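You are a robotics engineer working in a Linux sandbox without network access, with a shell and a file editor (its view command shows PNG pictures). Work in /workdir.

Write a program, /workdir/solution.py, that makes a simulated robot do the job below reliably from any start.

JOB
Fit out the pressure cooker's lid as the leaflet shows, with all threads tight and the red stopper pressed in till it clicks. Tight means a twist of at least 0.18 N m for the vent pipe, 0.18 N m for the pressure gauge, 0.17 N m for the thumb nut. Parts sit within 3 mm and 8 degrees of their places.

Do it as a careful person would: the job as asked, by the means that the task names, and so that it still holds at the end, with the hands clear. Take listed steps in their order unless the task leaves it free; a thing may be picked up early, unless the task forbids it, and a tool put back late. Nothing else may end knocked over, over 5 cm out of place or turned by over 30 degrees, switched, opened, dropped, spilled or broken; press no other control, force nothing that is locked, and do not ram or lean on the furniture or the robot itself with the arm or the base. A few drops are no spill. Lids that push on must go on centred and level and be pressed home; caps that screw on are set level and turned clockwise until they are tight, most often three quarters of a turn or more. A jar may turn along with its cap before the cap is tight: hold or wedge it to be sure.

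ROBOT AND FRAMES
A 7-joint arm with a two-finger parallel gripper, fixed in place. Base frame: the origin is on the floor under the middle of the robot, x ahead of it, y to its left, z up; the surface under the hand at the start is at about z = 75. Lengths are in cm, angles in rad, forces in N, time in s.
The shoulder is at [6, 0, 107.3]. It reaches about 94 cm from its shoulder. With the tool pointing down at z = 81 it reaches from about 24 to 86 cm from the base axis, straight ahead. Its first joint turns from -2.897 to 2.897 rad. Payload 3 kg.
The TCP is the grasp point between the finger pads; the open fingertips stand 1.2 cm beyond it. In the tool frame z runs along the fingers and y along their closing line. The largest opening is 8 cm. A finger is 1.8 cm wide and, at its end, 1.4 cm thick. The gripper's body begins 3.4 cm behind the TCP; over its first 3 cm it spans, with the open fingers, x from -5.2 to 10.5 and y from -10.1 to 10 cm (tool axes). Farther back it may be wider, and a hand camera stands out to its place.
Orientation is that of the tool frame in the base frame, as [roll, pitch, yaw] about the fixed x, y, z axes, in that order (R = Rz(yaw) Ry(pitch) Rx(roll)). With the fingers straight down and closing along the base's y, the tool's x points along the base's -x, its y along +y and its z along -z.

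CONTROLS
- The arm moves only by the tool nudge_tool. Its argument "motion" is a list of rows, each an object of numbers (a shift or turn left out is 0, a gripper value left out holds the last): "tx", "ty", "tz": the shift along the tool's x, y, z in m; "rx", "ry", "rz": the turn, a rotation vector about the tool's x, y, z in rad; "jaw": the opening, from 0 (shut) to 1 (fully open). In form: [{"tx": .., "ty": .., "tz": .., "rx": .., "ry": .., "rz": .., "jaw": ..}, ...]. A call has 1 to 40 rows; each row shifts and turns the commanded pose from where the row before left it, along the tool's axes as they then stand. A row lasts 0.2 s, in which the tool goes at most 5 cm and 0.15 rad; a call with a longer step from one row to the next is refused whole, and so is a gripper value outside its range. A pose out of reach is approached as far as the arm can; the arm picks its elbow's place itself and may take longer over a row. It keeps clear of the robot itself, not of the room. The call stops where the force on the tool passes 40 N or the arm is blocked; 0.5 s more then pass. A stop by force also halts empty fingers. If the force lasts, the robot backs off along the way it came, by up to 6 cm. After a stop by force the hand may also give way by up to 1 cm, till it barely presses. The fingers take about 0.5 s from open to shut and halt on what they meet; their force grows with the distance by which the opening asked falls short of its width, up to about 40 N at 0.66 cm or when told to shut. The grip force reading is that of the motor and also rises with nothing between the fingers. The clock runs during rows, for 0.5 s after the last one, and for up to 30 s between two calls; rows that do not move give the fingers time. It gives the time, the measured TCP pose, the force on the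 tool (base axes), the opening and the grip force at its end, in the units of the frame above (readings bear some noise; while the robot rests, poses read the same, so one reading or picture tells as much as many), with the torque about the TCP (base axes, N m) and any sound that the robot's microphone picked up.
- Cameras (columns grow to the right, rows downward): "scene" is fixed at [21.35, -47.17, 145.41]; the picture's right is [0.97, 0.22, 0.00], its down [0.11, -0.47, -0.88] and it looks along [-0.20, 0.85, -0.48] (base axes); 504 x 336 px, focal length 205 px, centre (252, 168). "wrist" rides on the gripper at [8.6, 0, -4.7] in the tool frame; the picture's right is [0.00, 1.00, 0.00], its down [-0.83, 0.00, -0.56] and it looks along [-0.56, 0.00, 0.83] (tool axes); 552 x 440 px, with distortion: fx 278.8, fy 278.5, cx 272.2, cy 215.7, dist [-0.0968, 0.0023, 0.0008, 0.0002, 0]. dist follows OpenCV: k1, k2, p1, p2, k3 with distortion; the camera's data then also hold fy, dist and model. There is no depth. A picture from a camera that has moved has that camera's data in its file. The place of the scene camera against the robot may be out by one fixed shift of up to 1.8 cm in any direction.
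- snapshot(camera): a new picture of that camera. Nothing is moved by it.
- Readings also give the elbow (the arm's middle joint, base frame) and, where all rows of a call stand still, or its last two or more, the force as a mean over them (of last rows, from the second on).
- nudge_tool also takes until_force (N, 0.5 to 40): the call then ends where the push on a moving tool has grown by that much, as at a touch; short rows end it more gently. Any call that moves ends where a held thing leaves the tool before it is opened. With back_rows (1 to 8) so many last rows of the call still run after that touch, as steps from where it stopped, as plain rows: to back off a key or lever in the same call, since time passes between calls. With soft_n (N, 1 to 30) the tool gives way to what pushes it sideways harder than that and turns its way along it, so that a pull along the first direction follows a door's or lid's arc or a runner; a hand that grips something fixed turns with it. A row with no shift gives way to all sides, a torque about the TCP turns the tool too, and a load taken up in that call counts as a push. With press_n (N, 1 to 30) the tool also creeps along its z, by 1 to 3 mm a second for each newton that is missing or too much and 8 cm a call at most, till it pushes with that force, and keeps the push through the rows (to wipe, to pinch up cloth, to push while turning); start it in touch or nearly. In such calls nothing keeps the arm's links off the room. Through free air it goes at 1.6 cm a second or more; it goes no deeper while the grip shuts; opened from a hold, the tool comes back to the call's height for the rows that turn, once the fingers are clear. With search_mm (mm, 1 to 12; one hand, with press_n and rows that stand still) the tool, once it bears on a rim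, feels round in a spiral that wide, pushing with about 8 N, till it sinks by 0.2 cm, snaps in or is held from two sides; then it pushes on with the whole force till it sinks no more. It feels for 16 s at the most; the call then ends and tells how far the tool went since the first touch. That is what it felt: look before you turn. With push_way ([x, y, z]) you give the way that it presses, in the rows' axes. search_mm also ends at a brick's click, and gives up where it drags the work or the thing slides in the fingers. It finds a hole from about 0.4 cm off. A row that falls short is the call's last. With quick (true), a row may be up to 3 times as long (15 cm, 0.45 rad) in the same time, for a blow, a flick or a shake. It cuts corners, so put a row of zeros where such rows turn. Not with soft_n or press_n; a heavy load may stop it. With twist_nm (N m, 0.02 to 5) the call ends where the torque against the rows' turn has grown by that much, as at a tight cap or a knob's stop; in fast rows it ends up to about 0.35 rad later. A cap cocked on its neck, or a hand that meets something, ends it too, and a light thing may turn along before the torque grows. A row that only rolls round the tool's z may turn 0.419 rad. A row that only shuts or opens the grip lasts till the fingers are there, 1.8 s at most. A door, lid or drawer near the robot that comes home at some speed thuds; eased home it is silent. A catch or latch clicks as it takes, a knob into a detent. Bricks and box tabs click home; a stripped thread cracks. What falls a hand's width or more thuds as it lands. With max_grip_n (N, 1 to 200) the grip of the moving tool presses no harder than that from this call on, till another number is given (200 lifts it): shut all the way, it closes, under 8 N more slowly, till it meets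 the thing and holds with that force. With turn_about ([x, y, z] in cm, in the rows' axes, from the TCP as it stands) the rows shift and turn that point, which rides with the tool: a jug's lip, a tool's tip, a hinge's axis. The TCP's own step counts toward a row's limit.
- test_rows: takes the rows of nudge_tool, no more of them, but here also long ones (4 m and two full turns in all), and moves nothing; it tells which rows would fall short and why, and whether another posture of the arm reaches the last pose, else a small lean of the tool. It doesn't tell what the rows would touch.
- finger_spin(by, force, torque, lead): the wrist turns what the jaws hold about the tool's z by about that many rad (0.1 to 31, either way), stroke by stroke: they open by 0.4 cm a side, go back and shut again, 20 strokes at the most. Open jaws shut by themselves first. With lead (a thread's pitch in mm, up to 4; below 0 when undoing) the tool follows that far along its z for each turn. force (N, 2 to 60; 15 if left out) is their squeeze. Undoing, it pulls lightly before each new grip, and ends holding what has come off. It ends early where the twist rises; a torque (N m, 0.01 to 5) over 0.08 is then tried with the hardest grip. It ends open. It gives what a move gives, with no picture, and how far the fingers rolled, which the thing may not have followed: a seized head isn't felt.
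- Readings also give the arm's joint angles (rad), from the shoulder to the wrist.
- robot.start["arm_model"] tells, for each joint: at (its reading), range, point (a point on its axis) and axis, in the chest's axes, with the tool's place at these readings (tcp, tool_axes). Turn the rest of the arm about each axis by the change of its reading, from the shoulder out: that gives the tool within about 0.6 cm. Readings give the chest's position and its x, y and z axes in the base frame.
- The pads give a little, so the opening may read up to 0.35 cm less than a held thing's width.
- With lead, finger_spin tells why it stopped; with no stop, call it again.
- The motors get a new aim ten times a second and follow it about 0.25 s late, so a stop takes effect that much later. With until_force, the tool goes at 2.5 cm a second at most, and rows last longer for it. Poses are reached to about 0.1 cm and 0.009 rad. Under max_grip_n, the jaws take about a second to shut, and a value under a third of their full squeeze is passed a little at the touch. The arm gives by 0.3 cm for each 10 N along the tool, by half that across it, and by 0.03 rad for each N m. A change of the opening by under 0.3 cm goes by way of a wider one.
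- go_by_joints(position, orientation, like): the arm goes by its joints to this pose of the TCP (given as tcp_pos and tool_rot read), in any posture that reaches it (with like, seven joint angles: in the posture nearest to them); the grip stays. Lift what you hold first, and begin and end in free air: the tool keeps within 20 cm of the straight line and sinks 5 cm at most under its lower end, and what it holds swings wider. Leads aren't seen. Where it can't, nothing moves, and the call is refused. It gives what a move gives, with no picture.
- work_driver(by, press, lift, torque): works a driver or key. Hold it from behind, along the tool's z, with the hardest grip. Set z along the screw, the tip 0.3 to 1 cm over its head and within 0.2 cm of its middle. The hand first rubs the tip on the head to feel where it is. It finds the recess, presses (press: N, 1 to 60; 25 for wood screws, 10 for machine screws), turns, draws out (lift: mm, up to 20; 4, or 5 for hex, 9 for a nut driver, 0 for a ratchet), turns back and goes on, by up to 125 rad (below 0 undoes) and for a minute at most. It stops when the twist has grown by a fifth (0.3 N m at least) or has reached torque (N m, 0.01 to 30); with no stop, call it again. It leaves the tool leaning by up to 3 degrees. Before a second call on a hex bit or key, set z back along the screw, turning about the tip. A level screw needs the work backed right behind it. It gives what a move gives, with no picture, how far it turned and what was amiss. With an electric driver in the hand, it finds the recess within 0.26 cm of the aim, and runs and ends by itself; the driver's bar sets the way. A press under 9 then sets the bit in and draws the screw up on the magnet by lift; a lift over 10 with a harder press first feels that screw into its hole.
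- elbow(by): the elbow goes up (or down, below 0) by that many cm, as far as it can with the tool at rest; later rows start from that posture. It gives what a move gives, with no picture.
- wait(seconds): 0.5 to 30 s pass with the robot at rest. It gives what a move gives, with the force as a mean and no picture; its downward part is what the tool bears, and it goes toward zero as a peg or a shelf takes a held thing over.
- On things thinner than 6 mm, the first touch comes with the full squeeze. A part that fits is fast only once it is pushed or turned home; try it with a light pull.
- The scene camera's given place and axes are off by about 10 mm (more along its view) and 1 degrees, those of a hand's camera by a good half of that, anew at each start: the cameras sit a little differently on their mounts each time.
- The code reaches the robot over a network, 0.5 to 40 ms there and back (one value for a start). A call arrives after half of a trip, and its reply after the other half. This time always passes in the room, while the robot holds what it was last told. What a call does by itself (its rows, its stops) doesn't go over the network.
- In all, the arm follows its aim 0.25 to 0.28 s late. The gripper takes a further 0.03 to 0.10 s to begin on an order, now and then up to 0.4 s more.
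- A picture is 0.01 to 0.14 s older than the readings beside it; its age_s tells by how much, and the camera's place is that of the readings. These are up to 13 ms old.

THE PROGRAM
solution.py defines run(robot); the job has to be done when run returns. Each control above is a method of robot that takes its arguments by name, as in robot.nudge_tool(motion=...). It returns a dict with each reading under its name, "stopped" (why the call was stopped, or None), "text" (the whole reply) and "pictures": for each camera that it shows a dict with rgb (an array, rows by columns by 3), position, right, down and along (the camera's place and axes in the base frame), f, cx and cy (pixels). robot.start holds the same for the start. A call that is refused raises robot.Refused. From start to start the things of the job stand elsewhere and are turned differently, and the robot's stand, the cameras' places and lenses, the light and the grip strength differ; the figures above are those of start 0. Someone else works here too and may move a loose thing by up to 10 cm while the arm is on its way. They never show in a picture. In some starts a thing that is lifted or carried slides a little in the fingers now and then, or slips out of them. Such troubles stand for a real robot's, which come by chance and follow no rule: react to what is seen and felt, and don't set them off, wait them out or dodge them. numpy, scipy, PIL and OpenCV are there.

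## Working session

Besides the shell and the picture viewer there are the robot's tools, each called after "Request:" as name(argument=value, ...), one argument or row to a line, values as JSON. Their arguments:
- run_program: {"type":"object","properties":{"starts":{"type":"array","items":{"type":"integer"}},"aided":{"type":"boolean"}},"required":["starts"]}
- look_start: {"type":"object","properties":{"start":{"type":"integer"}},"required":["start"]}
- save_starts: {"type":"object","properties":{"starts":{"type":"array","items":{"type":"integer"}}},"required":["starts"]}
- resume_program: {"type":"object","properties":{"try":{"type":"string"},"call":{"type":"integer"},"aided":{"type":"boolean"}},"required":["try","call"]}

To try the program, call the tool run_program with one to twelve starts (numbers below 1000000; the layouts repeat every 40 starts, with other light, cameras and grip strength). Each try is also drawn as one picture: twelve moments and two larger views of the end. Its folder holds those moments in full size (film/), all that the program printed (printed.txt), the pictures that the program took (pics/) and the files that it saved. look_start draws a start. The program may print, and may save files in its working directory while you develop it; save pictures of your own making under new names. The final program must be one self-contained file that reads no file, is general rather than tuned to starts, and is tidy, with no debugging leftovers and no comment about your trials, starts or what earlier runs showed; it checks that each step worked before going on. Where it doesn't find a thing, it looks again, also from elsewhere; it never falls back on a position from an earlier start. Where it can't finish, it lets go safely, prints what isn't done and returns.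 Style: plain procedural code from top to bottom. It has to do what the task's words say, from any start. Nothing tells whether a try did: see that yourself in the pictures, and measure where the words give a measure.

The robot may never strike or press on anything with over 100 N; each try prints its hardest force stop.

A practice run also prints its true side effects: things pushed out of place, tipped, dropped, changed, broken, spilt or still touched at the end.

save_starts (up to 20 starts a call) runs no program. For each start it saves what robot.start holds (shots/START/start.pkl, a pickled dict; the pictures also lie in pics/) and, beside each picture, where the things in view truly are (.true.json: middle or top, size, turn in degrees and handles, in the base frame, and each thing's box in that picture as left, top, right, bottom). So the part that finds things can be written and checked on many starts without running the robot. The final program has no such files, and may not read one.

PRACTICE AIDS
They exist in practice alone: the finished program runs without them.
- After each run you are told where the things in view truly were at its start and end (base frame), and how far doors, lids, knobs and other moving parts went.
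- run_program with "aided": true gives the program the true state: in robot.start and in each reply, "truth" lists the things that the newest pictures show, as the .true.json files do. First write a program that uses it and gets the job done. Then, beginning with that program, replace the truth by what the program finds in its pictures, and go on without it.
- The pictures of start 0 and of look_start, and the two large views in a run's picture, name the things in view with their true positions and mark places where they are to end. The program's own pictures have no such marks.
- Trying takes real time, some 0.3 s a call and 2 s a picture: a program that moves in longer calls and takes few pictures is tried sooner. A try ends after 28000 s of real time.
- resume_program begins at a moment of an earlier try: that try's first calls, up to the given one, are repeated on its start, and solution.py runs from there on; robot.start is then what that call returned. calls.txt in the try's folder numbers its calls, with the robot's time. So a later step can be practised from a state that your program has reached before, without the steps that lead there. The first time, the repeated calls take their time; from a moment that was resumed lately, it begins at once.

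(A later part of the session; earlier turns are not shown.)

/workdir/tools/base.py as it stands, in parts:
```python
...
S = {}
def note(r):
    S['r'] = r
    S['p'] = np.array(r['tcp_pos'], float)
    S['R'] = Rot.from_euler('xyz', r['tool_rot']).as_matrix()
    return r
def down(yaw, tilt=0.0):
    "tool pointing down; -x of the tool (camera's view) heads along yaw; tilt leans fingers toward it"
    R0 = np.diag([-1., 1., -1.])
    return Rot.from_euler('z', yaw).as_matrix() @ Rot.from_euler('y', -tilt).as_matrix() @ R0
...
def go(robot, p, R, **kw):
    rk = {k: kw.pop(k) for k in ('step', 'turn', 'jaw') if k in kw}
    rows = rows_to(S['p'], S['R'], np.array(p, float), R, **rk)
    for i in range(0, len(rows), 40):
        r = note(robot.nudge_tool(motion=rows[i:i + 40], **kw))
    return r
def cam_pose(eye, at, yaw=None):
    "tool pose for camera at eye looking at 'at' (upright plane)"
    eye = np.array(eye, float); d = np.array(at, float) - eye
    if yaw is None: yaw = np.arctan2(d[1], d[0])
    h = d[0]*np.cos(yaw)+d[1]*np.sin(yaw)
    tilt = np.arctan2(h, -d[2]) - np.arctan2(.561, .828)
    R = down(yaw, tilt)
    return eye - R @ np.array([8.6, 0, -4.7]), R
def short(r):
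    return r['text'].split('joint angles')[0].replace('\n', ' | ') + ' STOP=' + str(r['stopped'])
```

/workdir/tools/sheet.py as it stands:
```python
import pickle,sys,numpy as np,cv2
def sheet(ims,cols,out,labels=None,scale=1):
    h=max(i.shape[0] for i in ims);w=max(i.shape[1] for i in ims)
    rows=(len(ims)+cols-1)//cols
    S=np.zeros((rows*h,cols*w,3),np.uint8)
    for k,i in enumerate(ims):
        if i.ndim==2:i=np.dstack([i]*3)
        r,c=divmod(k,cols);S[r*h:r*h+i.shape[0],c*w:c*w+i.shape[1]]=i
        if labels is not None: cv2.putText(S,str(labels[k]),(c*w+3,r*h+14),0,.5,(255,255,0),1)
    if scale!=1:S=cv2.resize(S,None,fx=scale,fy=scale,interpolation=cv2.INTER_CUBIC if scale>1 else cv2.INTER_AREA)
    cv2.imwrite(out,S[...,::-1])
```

View /workdir/v/a.png

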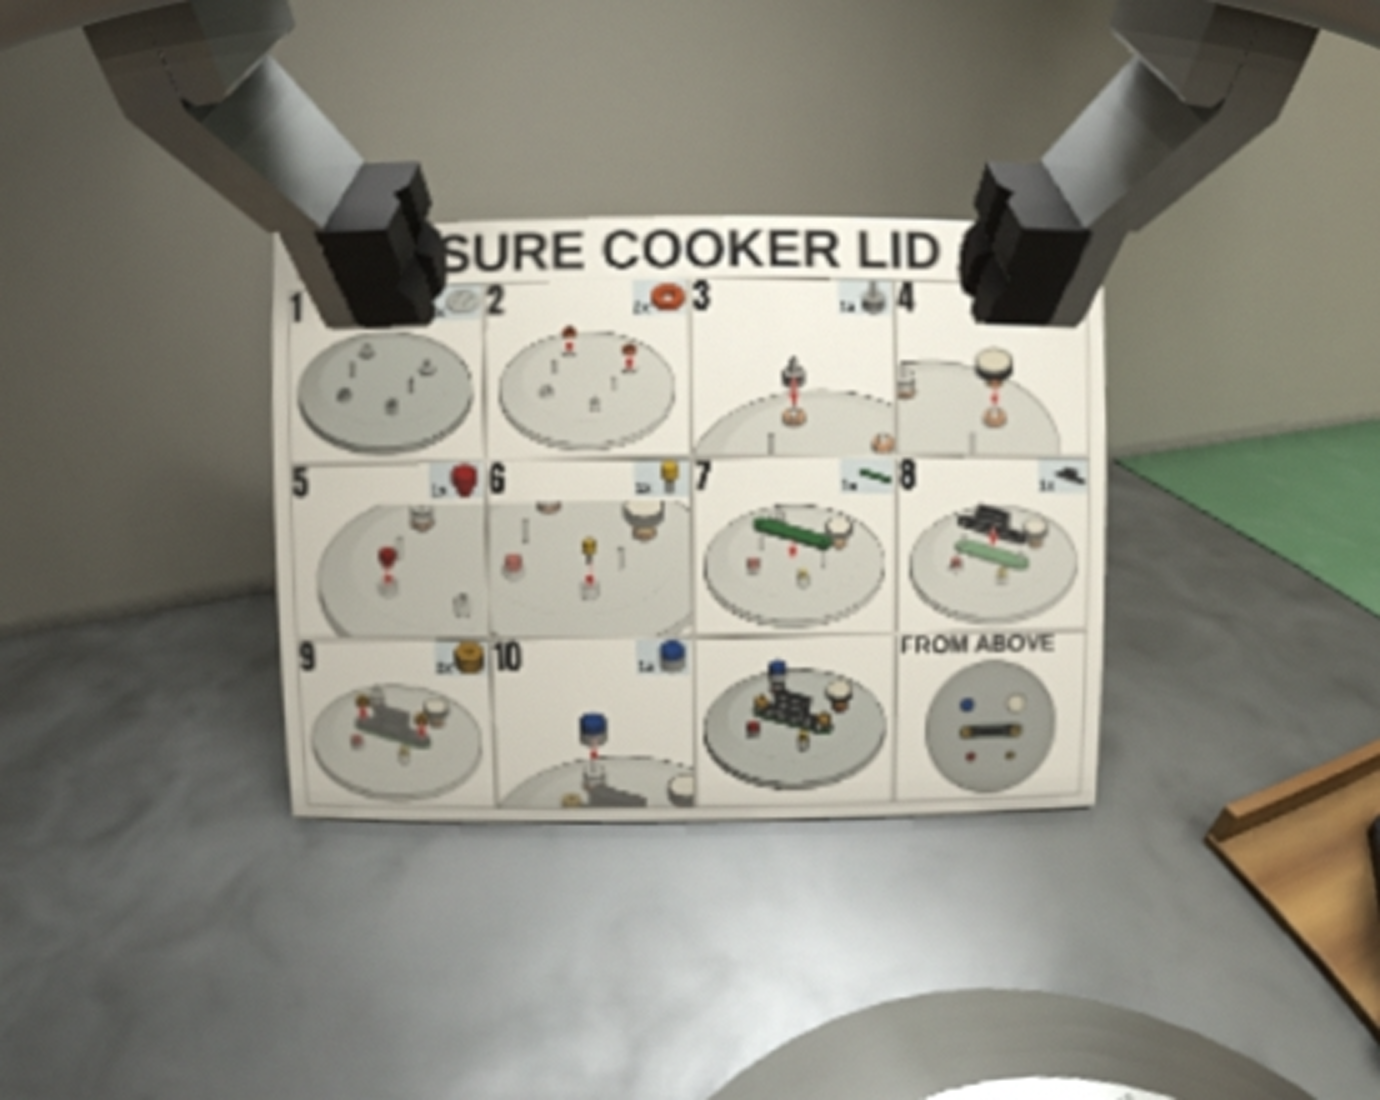

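View /workdir/v/b.png

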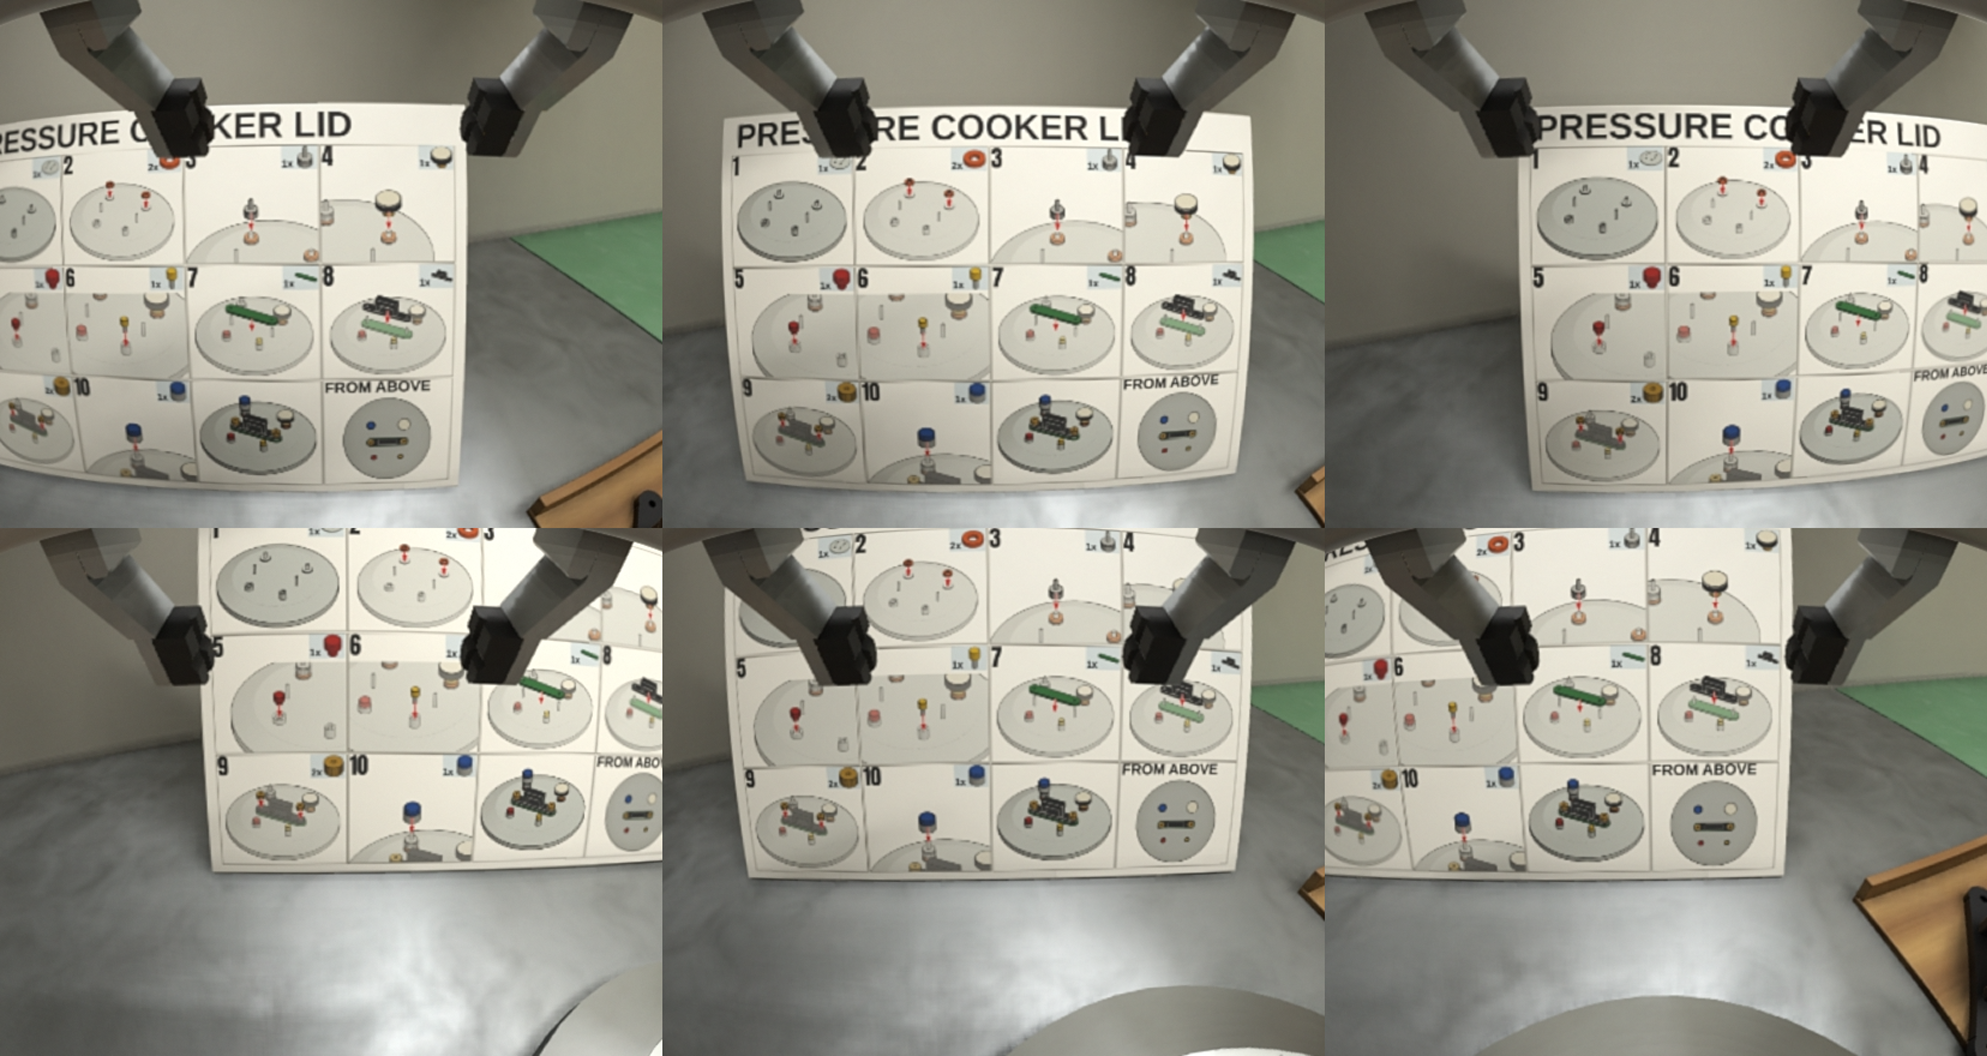

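```bash
cd /workdir; cat tools/base.py > solution.py; cat >> solution.py <<'E'
def run(robot):
    note(robot.start)
    out=[]
    def shot(tag):
        r=robot.snapshot(camera='wrist')
        out.append(dict(tag=tag,pic=r['pictures']['wrist'],truth=r.get('truth'),p=S['p'],R=S['R'],taken=r['taken']))
    T=robot.start['truth']
    def look(tag,at,yaw,d,el):
        at=np.array(at,float)
        eye=at+d*np.array([-np.cos(yaw)*np.cos(el),-np.sin(yaw)*np.cos(el),np.sin(el)])
        p,R=cam_pose(eye,at,yaw)
        r=go(robot,p,R); 
        if r['stopped']: print(tag,short(r))
        shot(tag)
    for yaw in (0,1.2,-1.2):
        look('lid',(62,-4.9,80),yaw,24,np.radians(70))
    for yaw in (-1.2,0,1.2):
        look('lid',(62,-4.9,80),yaw,18,np.radians(40))
    for t in T:
        if t['name'] in('cooker lid','handle board','valve board'): continue
        c=np.array(t['centre'])
        go(robot,[S['p'][0],S['p'][1],96],down(0))
        go(robot,[c[0],c[1],96],down(0))
        d=13 if t['size'][0]<10 else 16
        for yaw,el in((0.7,56),(0,30),(-.9,35)):
            look(t['name'],c,yaw,d,np.radians(el))
    pickle.dump(out,open('shots.pkl','wb'))
E
```

```text
(no output)
```

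Request:
run_program(
  starts=[8],
  aided=true,
)

```text
start 8: the program ran to its end; ended at 107 s after 100 calls; force stops 0; side effects: none; picture: runs/006_start8/film.png
truly, at the start (base frame, cm): cooker lid middle [62.0, -4.9, 78.4], turned -88.0 degrees; fibre washer middle [52.0, 29.0, 77.0], turned -90.0 degrees; fibre washer middle [52.0, 20.0, 77.0], turned -90.0 degrees; valve weight middle [59.4, 41.1, 76.5], turned 149.0 degrees; lock pin middle [54.2, 38.9, 76.6], turned 148.0 degrees; heat shield middle [61.6, -35.8, 77.2], turned -92.0 degrees; lid handle middle [70.9, -31.3, 78.3], turned 132.0 degrees; vent pipe middle [46.5, 15.5, 77.2], turned -102.0 degrees; pressure gauge middle [46.0, 30.8, 76.7], turned -166.0 degrees; safety stopper middle [64.7, 24.0, 76.9], turned -54.0 degrees; thumb nut middle [74.5, -44.0, 76.5], turned 56.0 degrees; thumb nut middle [49.6, -47.1, 76.1], turned 169.0 degrees; handle board middle [64.6, -35.9, 76.5], turned -92.0 degrees
truly, at the end (base frame, cm): cooker lid middle [62.0, -4.9, 78.4], turned -88.0 degrees; fibre washer middle [52.0, 29.0, 77.0], turned -90.0 degrees; fibre washer middle [52.0, 20.0, 77.0], turned -90.0 degrees; valve weight middle [59.4, 41.1, 76.5], turned 149.0 degrees; heat shield middle [61.6, -35.8, 77.2], turned -92.0 degrees; lid handle middle [70.9, -31.3, 78.3], turned 132.0 degrees; vent pipe middle [46.5, 15.5, 77.2], turned -102.0 degrees; pressure gauge middle [46.0, 30.8, 76.7], turned -166.0 degrees; thumb nut middle [74.5, -44.0, 76.5], turned 56.0 degrees; thumb nut middle [49.6, -47.1, 76.1], turned 169.0 degrees; handle board middle [64.6, -35.9, 76.5], turned -92.0 degrees; folded yellow t-shirt middle [69.2, -78.0, 78.1], turned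 -89.0 degrees; folded yellow t-shirt middle [69.5, -77.6, 76.0], turned -91.0 degrees
```

```bash
cd /workdir; ls runs/006_start8; cat runs/006_start8/printed.txt; cat > tools/cam.py <<'E'
import numpy as np
def project(pic,P):
    d=np.asarray(P,float)-pic['position']
    z=d@pic['along'];x=d@pic['right']/z;y=d@pic['down']/z
    k=pic.get('dist',np.zeros(5));r2=x*x+y*y;g=1+k[0]*r2+k[1]*r2*r2+k[4]*r2**3
    xd=x*g+2*k[2]*x*y+k[3]*(r2+2*x*x);yd=y*g+k[2]*(r2+2*y*y)+2*k[3]*x*y
    return np.stack([pic['cx']+pic['f']*xd,pic['cy']+pic.get('fy',pic['f'])*yd],-1)
E
python3 -c "
import sys,glob;sys.path.insert(0,'tools')
from sheet import *
O=pickle.load(open('runs/006_start8/shots.pkl','rb'))
print(O[0]['taken'])
sheet([o['pic']['rgb'][::-1,::-1] for o in O[:6]],3,'v/a.png',None,1.2)
I=[cv2.resize(o['pic']['rgb'][215-65:215+65,272-65:272+65][::-1,::-1],None,fx=2.5,fy=2.5,interpolation=cv2.INTER_CUBIC) for o in O[6:] if o['tag'] not in('heat shield','lid handle')]
sheet(I,6,'v/b.png')
sheet([o['pic']['rgb'][::-1,::-1] for o in O[6:] if o['tag'] in('heat shield','lid handle')],3,'v/c.png',None,1.2)
"
```

```text
calls.txt
film
film.png
pics
printed.txt
shots.pkl
solution.py
```

View /workdir/v/a.png

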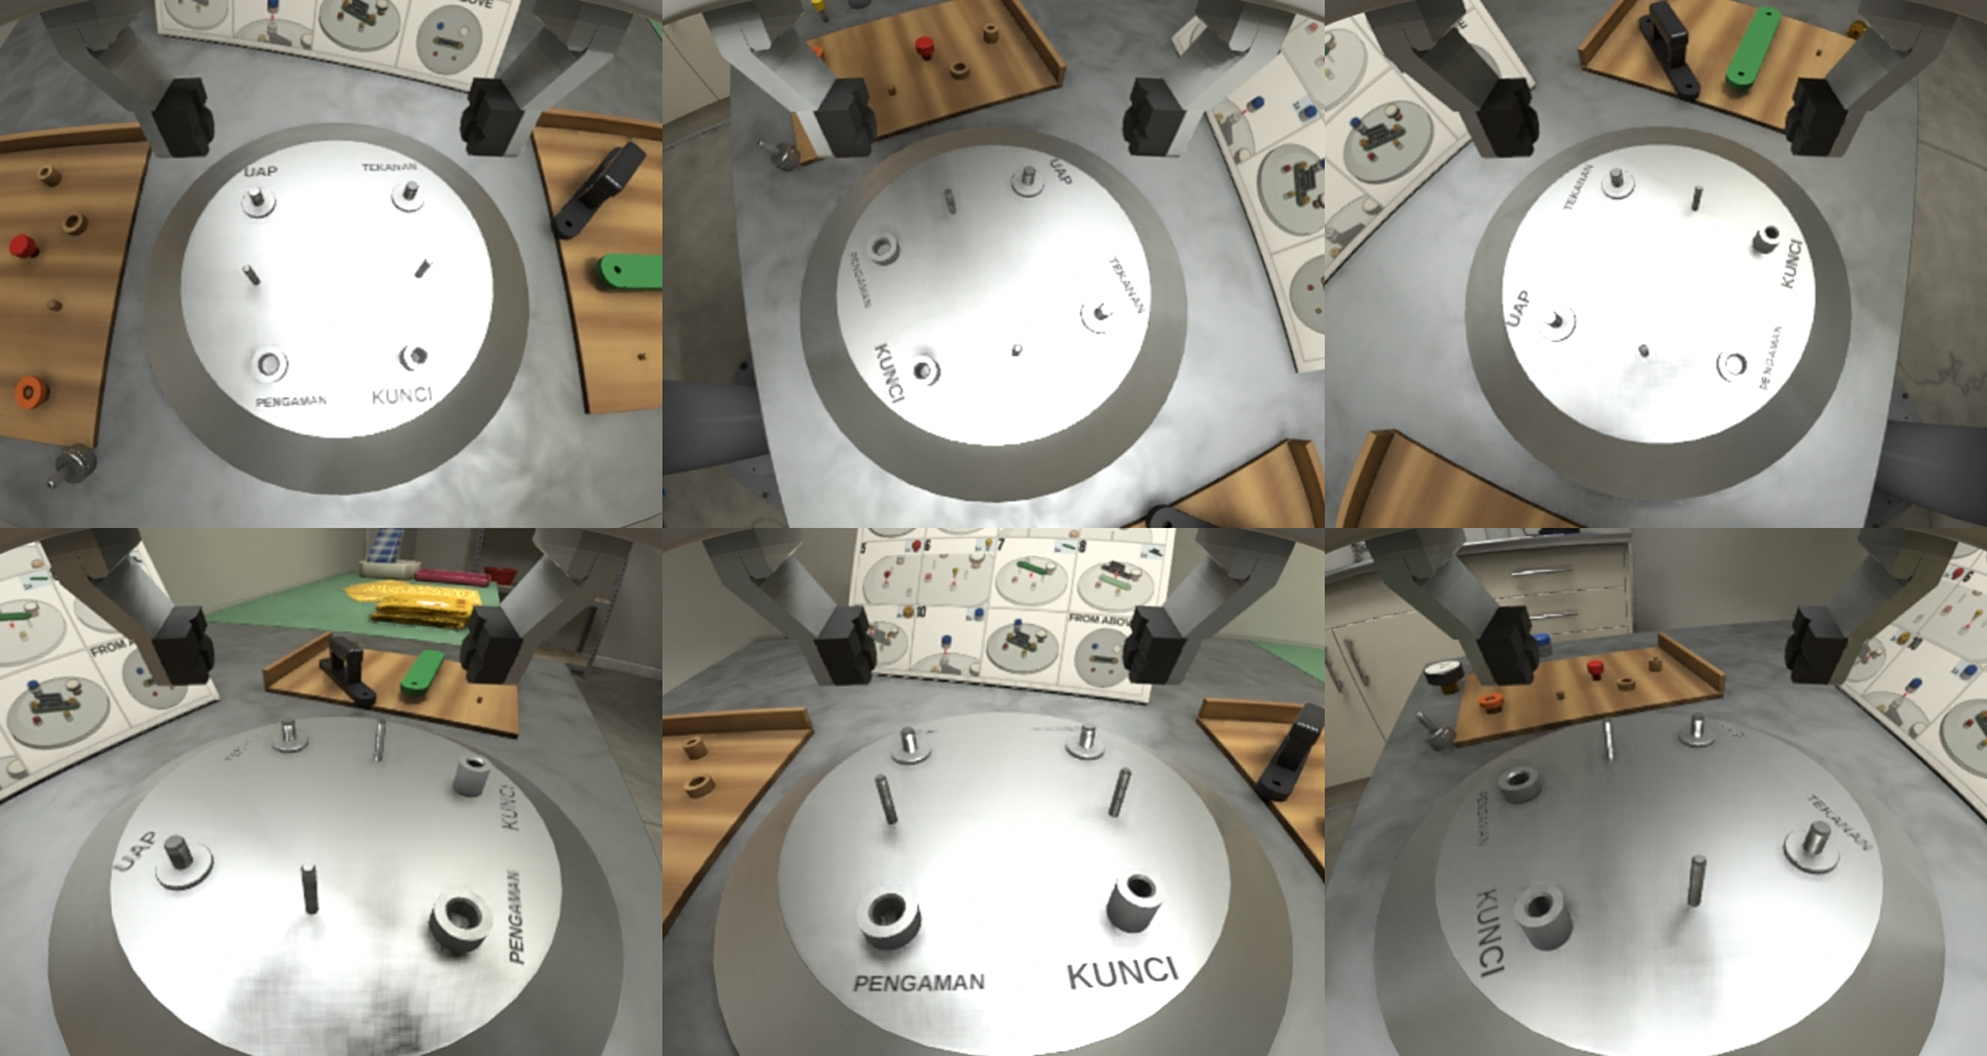

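View /workdir/v/b.png

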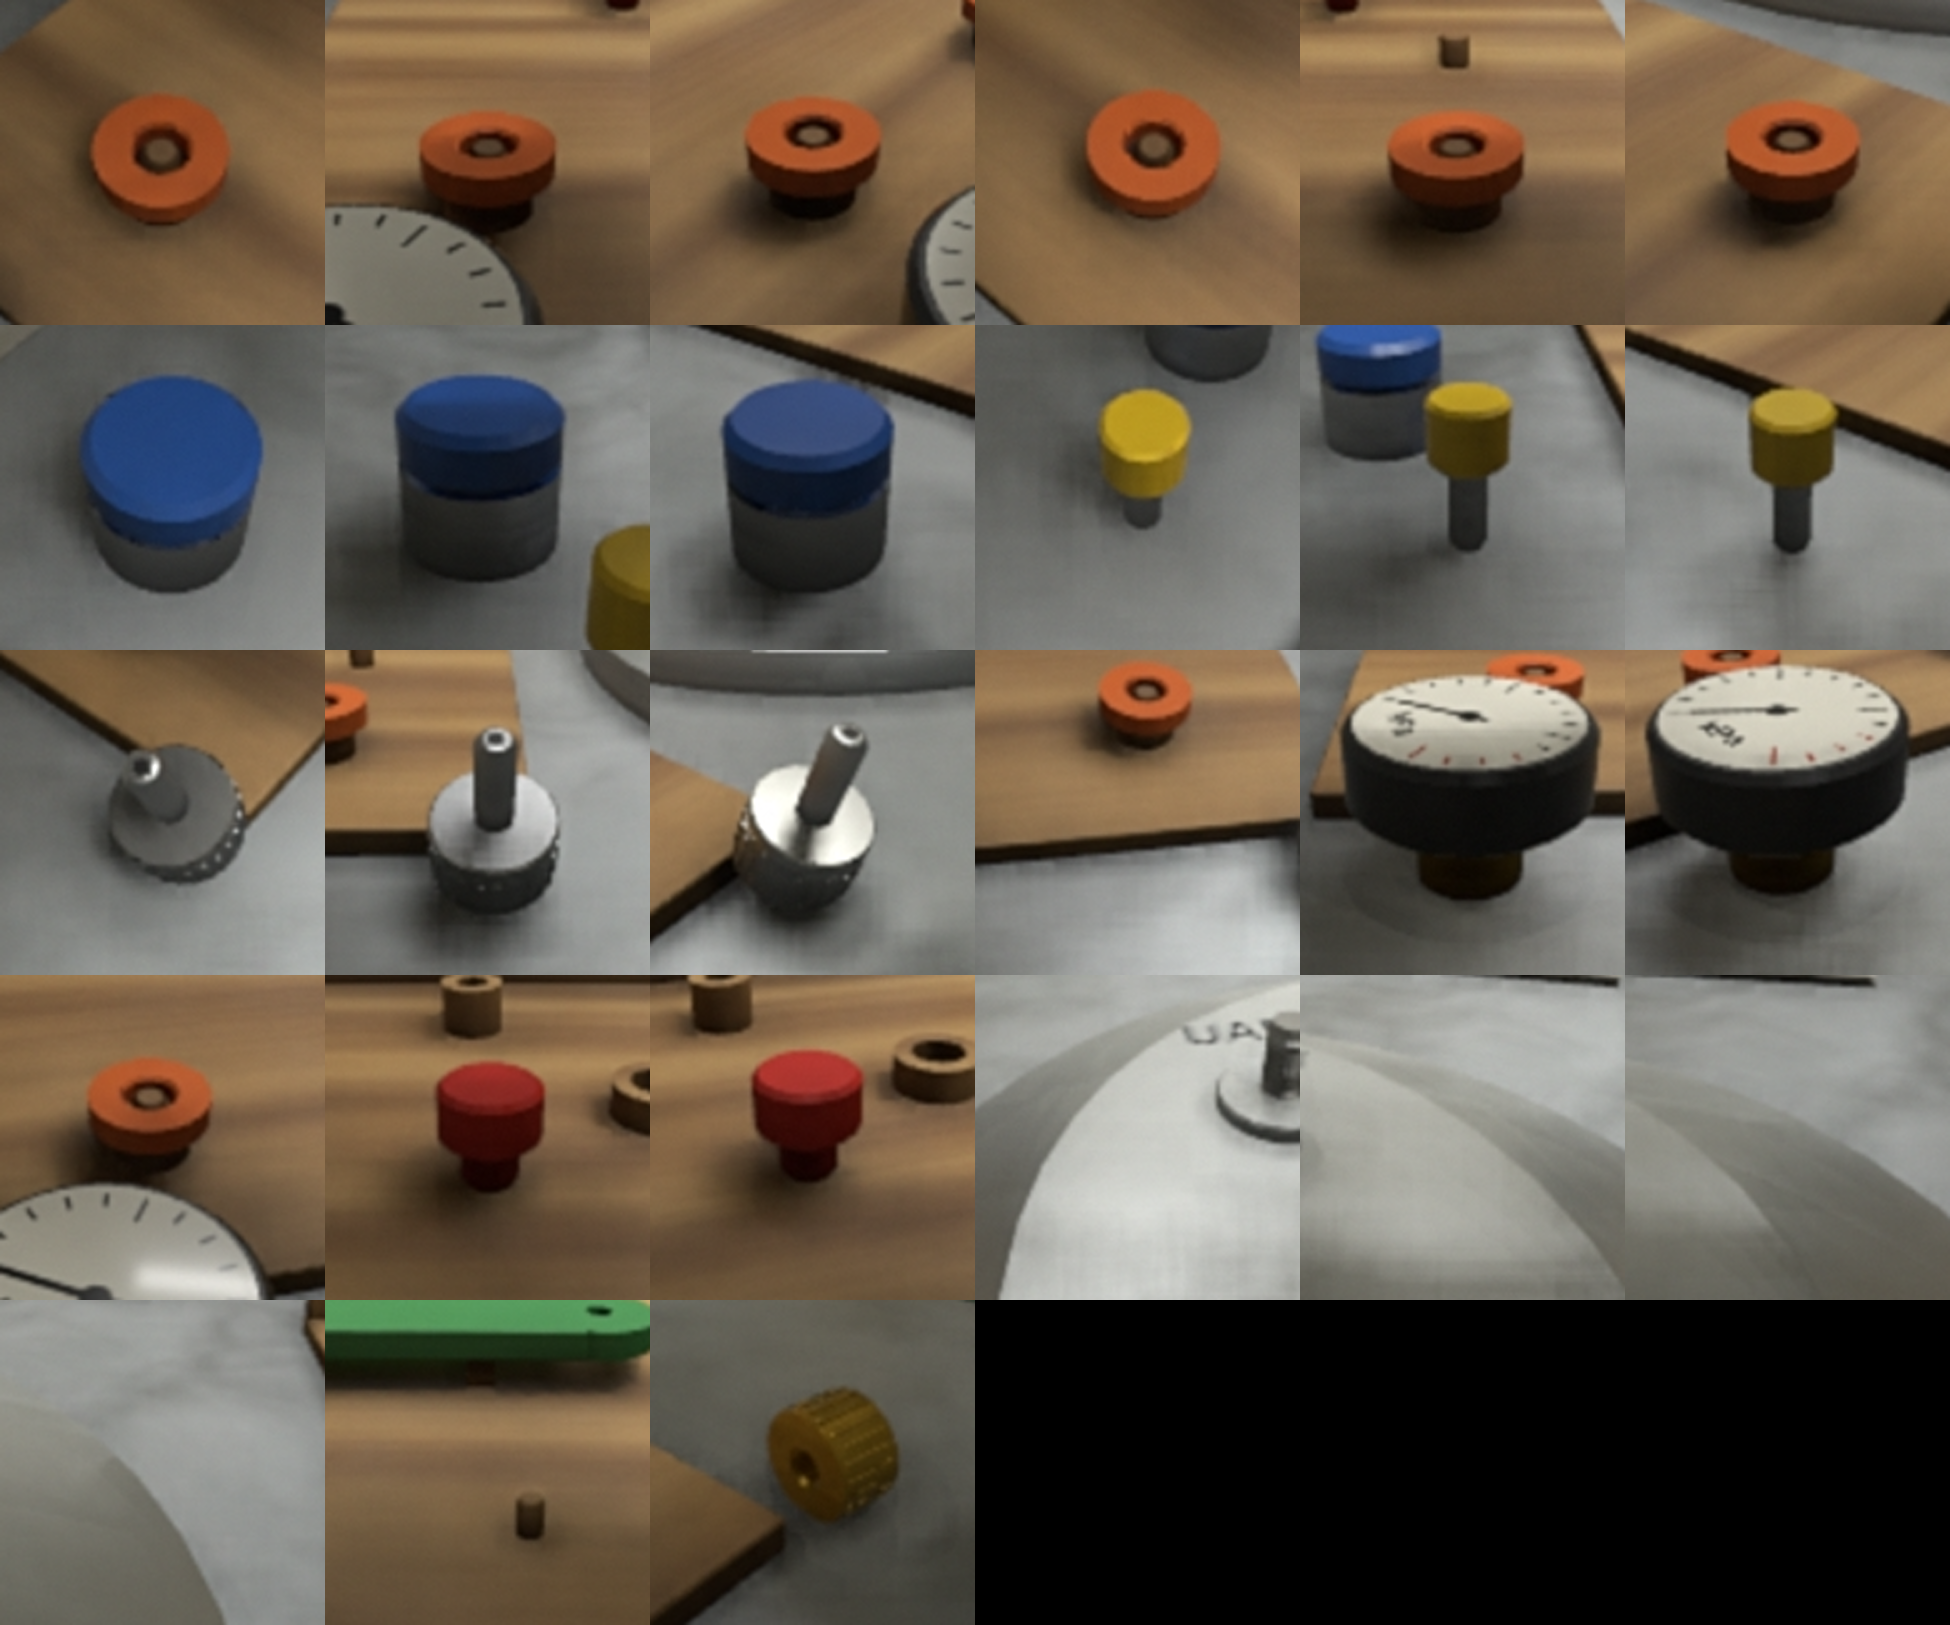

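View /workdir/v/c.png

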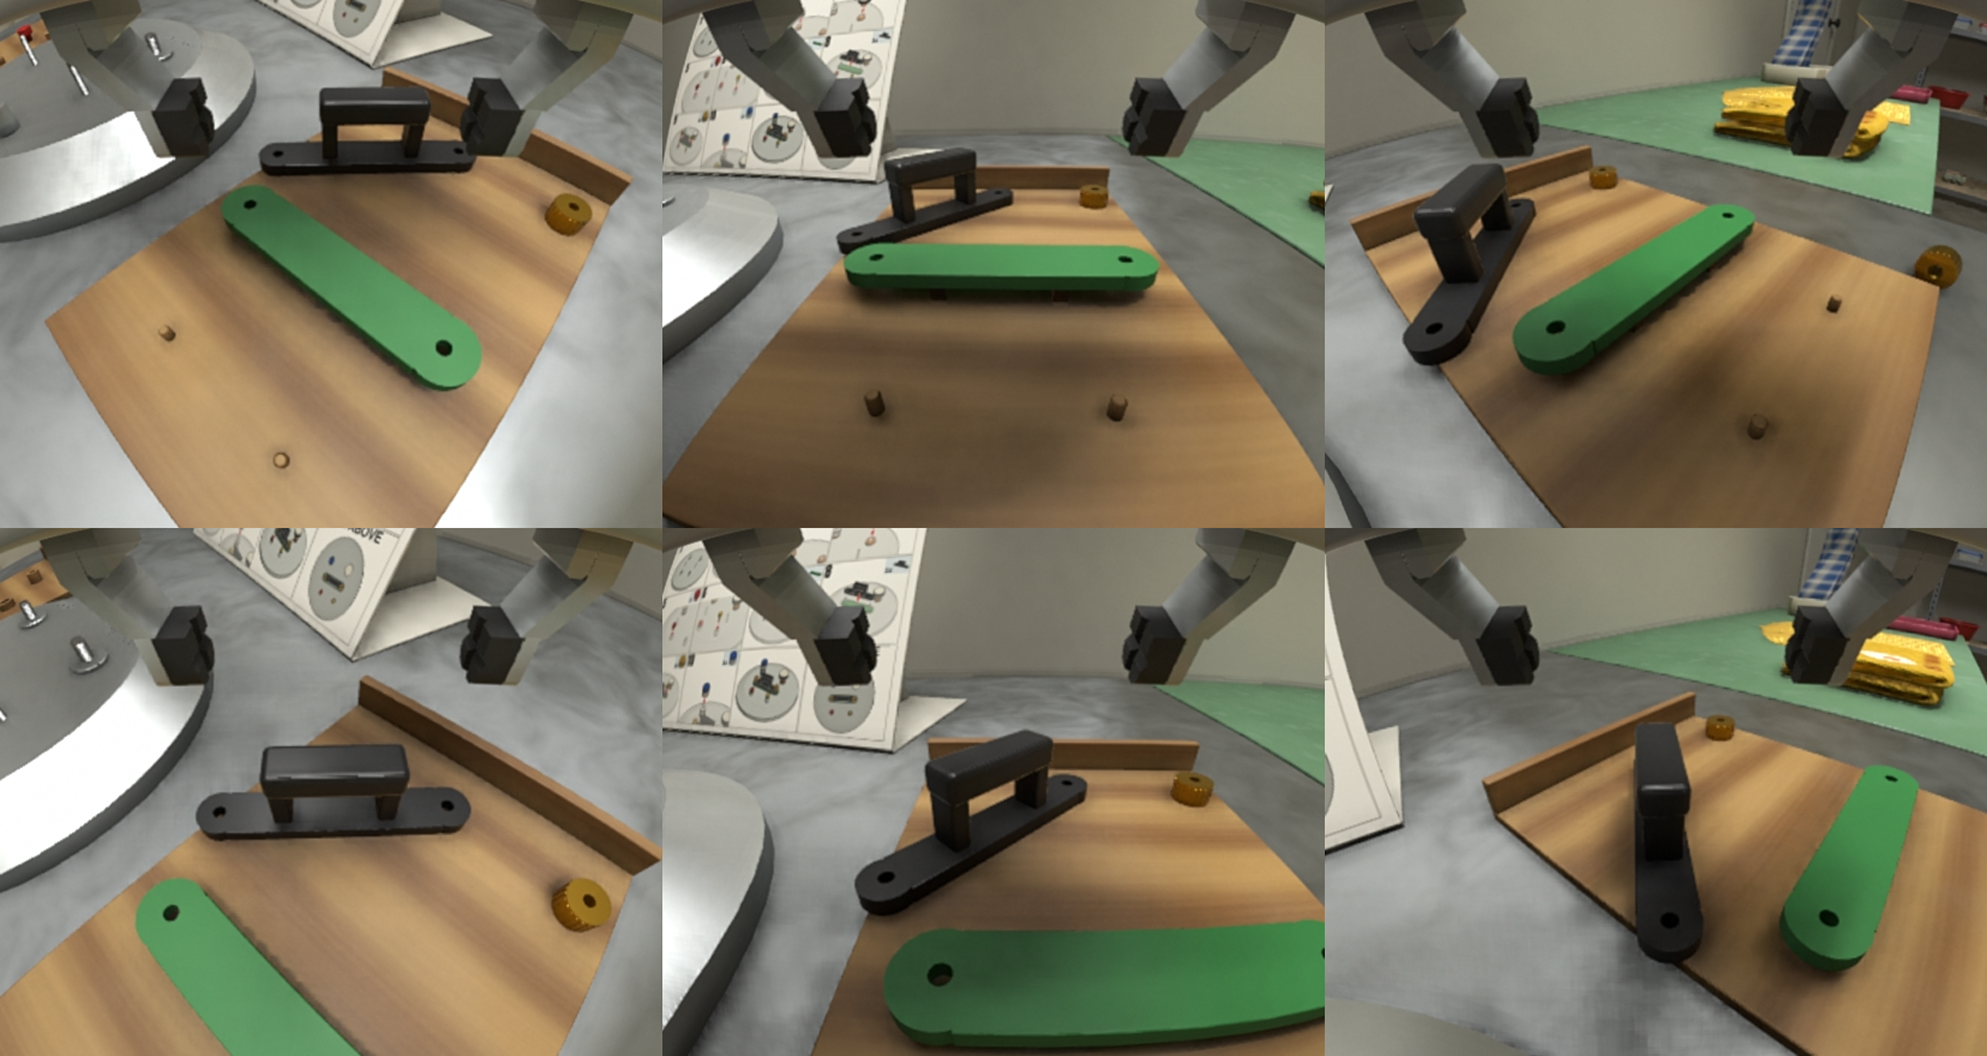

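```bash
cd /workdir; python3 -c "
import sys,glob;sys.path.insert(0,'tools')
from sheet import *
from scipy.spatial.transform import Rotation as Rot
O=pickle.load(open('runs/006_start8/shots.pkl','rb'))
for o in O[-16:]: print(o['tag'],o['p'],Rot.from_matrix(o['R']).as_euler('xyz').round(2),o['pic']['position'],o['pic']['age_s'])
np.set_printoptions(precision=4,suppress=True)
for o in O[:5]:
    p=o['pic'];R=o['R'];print(R.T@(p['position']-o['p']),R.T@p['right'],R.T@p['down'],R.T@p['along'])
print(O[0]['taken'])
for i in range(0,40,6):
    p=pickle.load(open(f'shots/{i}/start.pkl','rb'))['pictures']['wrist'];print(p['f'],p['fy'],p['cx'],p['cy'],p['dist'])
"; tail -32 runs/006_start8/calls.txt | tr '\n' ';'
```

```text
lid handle [ 68.63 -28.65  86.15] [-3.14  0.36  2.24] [ 62.64 -21.06  87.52] 0.117
vent pipe [47.44 16.38 83.16] [ 3.14  0.   -2.44] [40.96 10.82 87.9 ] 0.093
vent pipe [45.18 15.51 83.22] [-3.14  0.45  3.14] [35.43 15.55 83.71] 0.111
vent pipe [45.89 16.26 83.3 ] [3.14 0.37 2.24] [39.89 23.85 84.64] 0.097
pressure gauge [45.98 21.52 85.34] [-3.09  0.18  2.99] [36.85 23.11 88.47] 0.119
pressure gauge [44.63 30.74 82.7 ] [3.13 0.45 3.14] [34.87 30.76 83.21] 0.101
pressure gauge [44.85 31.1  82.58] [3.12 0.41 2.62] [36.33 35.81 83.54] 0.119
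safety stopper [50.21 29.09 83.49] [-3.13  0.3   2.95] [40.85 30.94 85.51] 0.108
safety stopper [63.15 24.01 83.12] [-3.14  0.44 -3.14] [53.39 23.96 83.71] 0.103
safety stopper [63.35 24.11 82.88] [3.13 0.43 2.88] [53.9  26.55 83.59] 0.097
thumb nut [66.13  4.68 85.23] [3.14 0.33 3.02] [56.58  5.77 86.89] 0.103
thumb nut [ 68.89 -15.02  83.98] [-3.14  0.39  3.07] [ 59.22 -14.32  85.06] 0.115
thumb nut [ 69.21 -17.01  83.74] [-3.14  0.4   3.02] [ 59.53 -15.78  84.75] 0.109
thumb nut [ 66.48 -20.22  84.14] [-3.12  0.38  3.08] [ 56.82 -19.5   85.31] 0.111
thumb nut [ 53.72 -38.74  83.  ] [-3.13  0.43  3.12] [ 43.98 -38.48  83.75] 0.113
thumb nut [ 49.23 -46.21  82.2 ] [3.14 0.37 2.24] [ 43.22 -38.64  83.52] 0.098
[ 8.5228 -0.0033 -4.7341] [ 0.0001  1.     -0.0007] [-0.8262 -0.0004 -0.5633] [-0.5633  0.0007  0.8262]
[ 8.5857 -0.043  -4.7331] [-0.001   1.      0.0011] [-0.8263 -0.0002 -0.5632] [-0.5631 -0.0014  0.8264]
[ 8.5927  0.026  -4.6991] [0.001  1.     0.0004] [-0.8264  0.0011 -0.563 ] [-0.5631  0.0003  0.8264]
[ 8.5739 -0.0051 -4.7456] [-0.     1.    -0.002] [-0.8265 -0.0012 -0.5629] [-0.5629  0.0017  0.8265]
[ 8.5477 -0.0182 -4.7353] [-0.0006  1.      0.0009] [-0.8261  0.0001 -0.5634] [-0.5634 -0.001   0.8261]

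278.8 278.5 272.2 215.7 [-0.0968  0.0023  0.0008  0.0002  0.    ]
278.8 278.5 272.2 215.7 [-0.0968  0.0023  0.0008  0.0002  0.    ]
278.8 278.5 272.2 215.7 [-0.0968  0.0023  0.0008  0.0002  0.    ]
278.8 278.5 272.2 215.7 [-0.0968  0.0023  0.0008  0.0002  0.    ]
278.8 278.5 272.2 215.7 [-0.0968  0.0023  0.0008  0.0002  0.    ]
278.8 278.5 272.2 215.7 [-0.0968  0.0023  0.0008  0.0002  0.    ]
278.8 278.5 272.2 215.7 [-0.0968  0.0023  0.0008  0.0002  0.    ]
69 85.4 s nudge_tool;70 86.1 s nudge_tool;71 87.4 s nudge_tool;72 87.5 s snapshot;73 88.8 s nudge_tool;74 88.8 s snapshot;75 90.4 s nudge_tool;76 90.4 s snapshot;77 91.1 s nudge_tool;78 91.9 s nudge_tool;79 93.0 s nudge_tool;80 93.0 s snapshot;81 94.3 s nudge_tool;82 94.4 s snapshot;83 95.5 s nudge_tool;84 95.5 s snapshot;85 96.3 s nudge_tool;86 97.8 s nudge_tool;87 98.7 s nudge_tool;88 98.7 s snapshot;89 100.4 s nudge_tool;90 100.4 s snapshot;91 101.1 s nudge_tool;92 101.2 s snapshot;93 101.9 s nudge_tool;94 102.6 s nudge_tool;95 103.3 s nudge_tool;96 103.4 s snapshot;97 105.2 s nudge_tool;98 105.3 s snapshot;99 107.2 s nudge_tool;100 107.2 s snapshot;
```

```bash
cd /workdir; cat >> tools/base.py <<'E'
LOG=[]
def shot(robot,tag,camera='wrist'):
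    note(robot.wait(seconds=0.5))
    r=robot.snapshot(camera=camera)
    LOG.append(dict(tag=tag,pic=r['pictures'][camera],truth=r.get('truth'),p=S['p'],R=S['R'],opening=S['r']['opening'],q=S['r']['joint angles']))
    return LOG[-1]
def save(): pickle.dump(LOG,open('shots.pkl','wb'))
def goto(robot,p,R,**kw):
    kw.setdefault('step',3.5);kw.setdefault('turn',0.1)
    for k in range(4):
        r=go(robot,p,R,**kw)
        e=np.linalg.norm(S['p']-p);a=Rot.from_matrix(S['R'].T@R).magnitude()
        if r['stopped'] or (e<.5 and a<.03): break
        print('SHORT',np.round(p,1),round(e,2),round(a,3),r['text'].replace('\n',' | '))
    return r
def look(robot,tag,at,yaw,d,el):
    at=np.array(at,float);el=np.radians(el)
    eye=at+d*np.array([-np.cos(yaw)*np.cos(el),-np.sin(yaw)*np.cos(el),np.sin(el)])
    p,R=cam_pose(eye,at,yaw)
    r=goto(robot,p,R)
    if r['stopped']: print(tag,short(r))
    return shot(robot,tag)
E
python3 -c "
import pickle
p=pickle.load(open('shots/10/start.pkl','rb'))['pictures']['scene'];print({k:v for k,v in p.items() if k!='rgb'})"
cat tools/base.py > solution.py; cat >> solution.py <<'E'
import time
def run(robot):
    t0=time.time()
    note(robot.start)
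    sc=robot.start['pictures']['scene']
    c=sc['position']+sc['along']*27
    print(c)
    c=np.array([33,43,108.])
    for yaw in (-0.9,-0.1,0.7,1.5,2.3,3.1):
        goto(robot,c,down(yaw))
        shot(robot,'hand','scene')
    goto(robot,[45,10,100],down(0))
    for yaw,d,el in ((0,24,70),(1.3,24,70),(2.6,24,65),(1.5,19,45),(.7,19,56),(0,19,42),(-.7,19,56),(-1.5,19,45),(-1.5,24,70)):
        look(robot,'lid',(51.8,3.8,80),yaw,d,el)
    goto(robot,[50,0,95],down(0))
    for yaw,d,el in ((0,14,56),(-1.3,14,50)):
        look(robot,'nut',(55,-26,76.5),yaw,d,el)
    goto(robot,[50,-10,95],down(0))
    goto(robot,[50,30,95],down(0))
    goto(robot,[46,50,90],down(0.8))
    for at in ((46,50,77),(56,52,77)):
      for yaw,d,el in ((1.8,13,50),(0.8,13,35),(-.3,13,50)):
        look(robot,'gauge',at,yaw,d,el)
    save()
    print(time.time()-t0)
E
```

```text
{'position': array([ 21.96,  62.79, 128.54]), 'right': array([-0.9998,  0.02  ,  0.    ]), 'down': array([ 0.0148,  0.7428, -0.6693]), 'along': array([-0.0134, -0.6692, -0.743 ]), 'f': 194.3, 'cx': 252.0, 'cy': 168.0, 'age_s': 0.09}
```

Request:
run_program(
  starts=[10],
  aided=true,
)

```text
start 10: the program ran to its end; ended at 104 s after 74 calls; force stops 0; side effects: none; picture: runs/007_start10/film.png
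truly, at the start (base frame, cm): cooker lid middle [51.8, 3.8, 78.4], turned -94.0 degrees; fibre washer middle [42.0, 39.0, 77.0], turned -90.0 degrees; fibre washer middle [42.0, 30.0, 77.0], turned -90.0 degrees; valve weight middle [35.1, 49.3, 76.5], turned -167.0 degrees; lock pin middle [71.5, 30.8, 76.6], turned -177.0 degrees; heat shield middle [50.0, -27.5, 77.2], turned -94.0 degrees; lid handle middle [36.1, -34.4, 77.5], turned -94.0 degrees; vent pipe middle [55.8, 51.5, 76.9], turned 74.0 degrees; pressure gauge middle [46.2, 50.2, 76.7], turned -25.0 degrees; safety stopper middle [35.0, 24.3, 76.1], turned -126.0 degrees; thumb nut middle [41.6, -18.6, 76.5], turned -29.0 degrees; thumb nut middle [55.0, -26.5, 76.5], turned -85.0 degrees; valve board middle [53.0, 34.5, 76.5], turned -90.0 degrees
truly, at the end (base frame, cm): cooker lid middle [51.8, 3.8, 78.4], turned -94.0 degrees; fibre washer middle [42.0, 39.0, 77.0], turned -90.0 degrees; fibre washer middle [42.0, 30.0, 77.0], turned -90.0 degrees; valve weight middle [35.1, 49.3, 76.5], turned -167.0 degrees; lock pin middle [71.5, 30.8, 76.6], turned -177.0 degrees; heat shield middle [50.0, -27.5, 77.2], turned -94.0 degrees; lid handle middle [36.1, -34.4, 77.5], turned -94.0 degrees; vent pipe middle [55.8, 51.5, 76.9], turned 74.0 degrees; pressure gauge middle [46.2, 50.2, 76.7], turned -25.0 degrees; safety stopper middle [35.0, 24.3, 76.1], turned -126.0 degrees; valve board middle [53.0, 34.5, 76.5], turned -90.0 degrees
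[ 21.5982  44.7216 108.479 ]
88.25352001190186
```

```bash
cd /workdir; python3 -c "
import sys,glob;sys.path.insert(0,'tools')
from sheet import *
from cam import *
O=pickle.load(open('runs/007_start10/shots.pkl','rb'))
I=[]
for o in O[:6]:
    im=cv2.resize(o['pic']['rgb'],None,fx=2,fy=2,interpolation=cv2.INTER_CUBIC)
    for a,b in (((0,0,0),(0,0,-20)),((-5.2,0,-3.4),(10.5,0,-3.4)),((-5.2,0,-3.4),(-5.2,0,-6.4)),((0,-10,-3.4),(0,10,-3.4))):
        u=project(o['pic'],o['p']+np.array([a,b])@o['R'].T)*2
        cv2.line(im,tuple(u[0].astype(int)),tuple(u[1].astype(int)),(0,255,0),1)
    I.append(im[0:500,80:680])
sheet(I,3,'v/a.png')
np.set_printoptions(precision=4,suppress=True)
for o in O[6:12]:
    p=o['pic'];R=o['R'];print(R.T@(p['position']-o['p']),R.T@p['right'],R.T@p['down'],R.T@p['along'])
"
```

```text
[ 8.5711 -0.0068 -4.7205] [0.0009 1.     0.0001] [-0.8262  0.0007 -0.5632] [-0.5632  0.0006  0.8262]
[ 8.5657 -0.0353 -4.7308] [0.0012 1.     0.0002] [-0.8274  0.0011 -0.5617] [-0.5617  0.0004  0.8273]
[ 8.587  -0.0621 -4.7199] [0.0013 1.     0.0004] [-0.8275  0.0012 -0.5615] [-0.5615  0.0003  0.8274]
[ 8.563  -0.0076 -4.7236] [-0.0002  0.9999  0.0003] [-0.8263  0.0001 -0.5632] [-0.5631 -0.0003  0.8263]
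[ 8.546   0.0036 -4.7173] [0.0005 0.9999 0.0012] [-0.8266  0.0012 -0.5627] [-0.5627 -0.0008  0.8267]
[ 8.561   0.0166 -4.7196] [0.     1.     0.0006] [-0.8263  0.0004 -0.5633] [-0.5632 -0.0005  0.8263]
```

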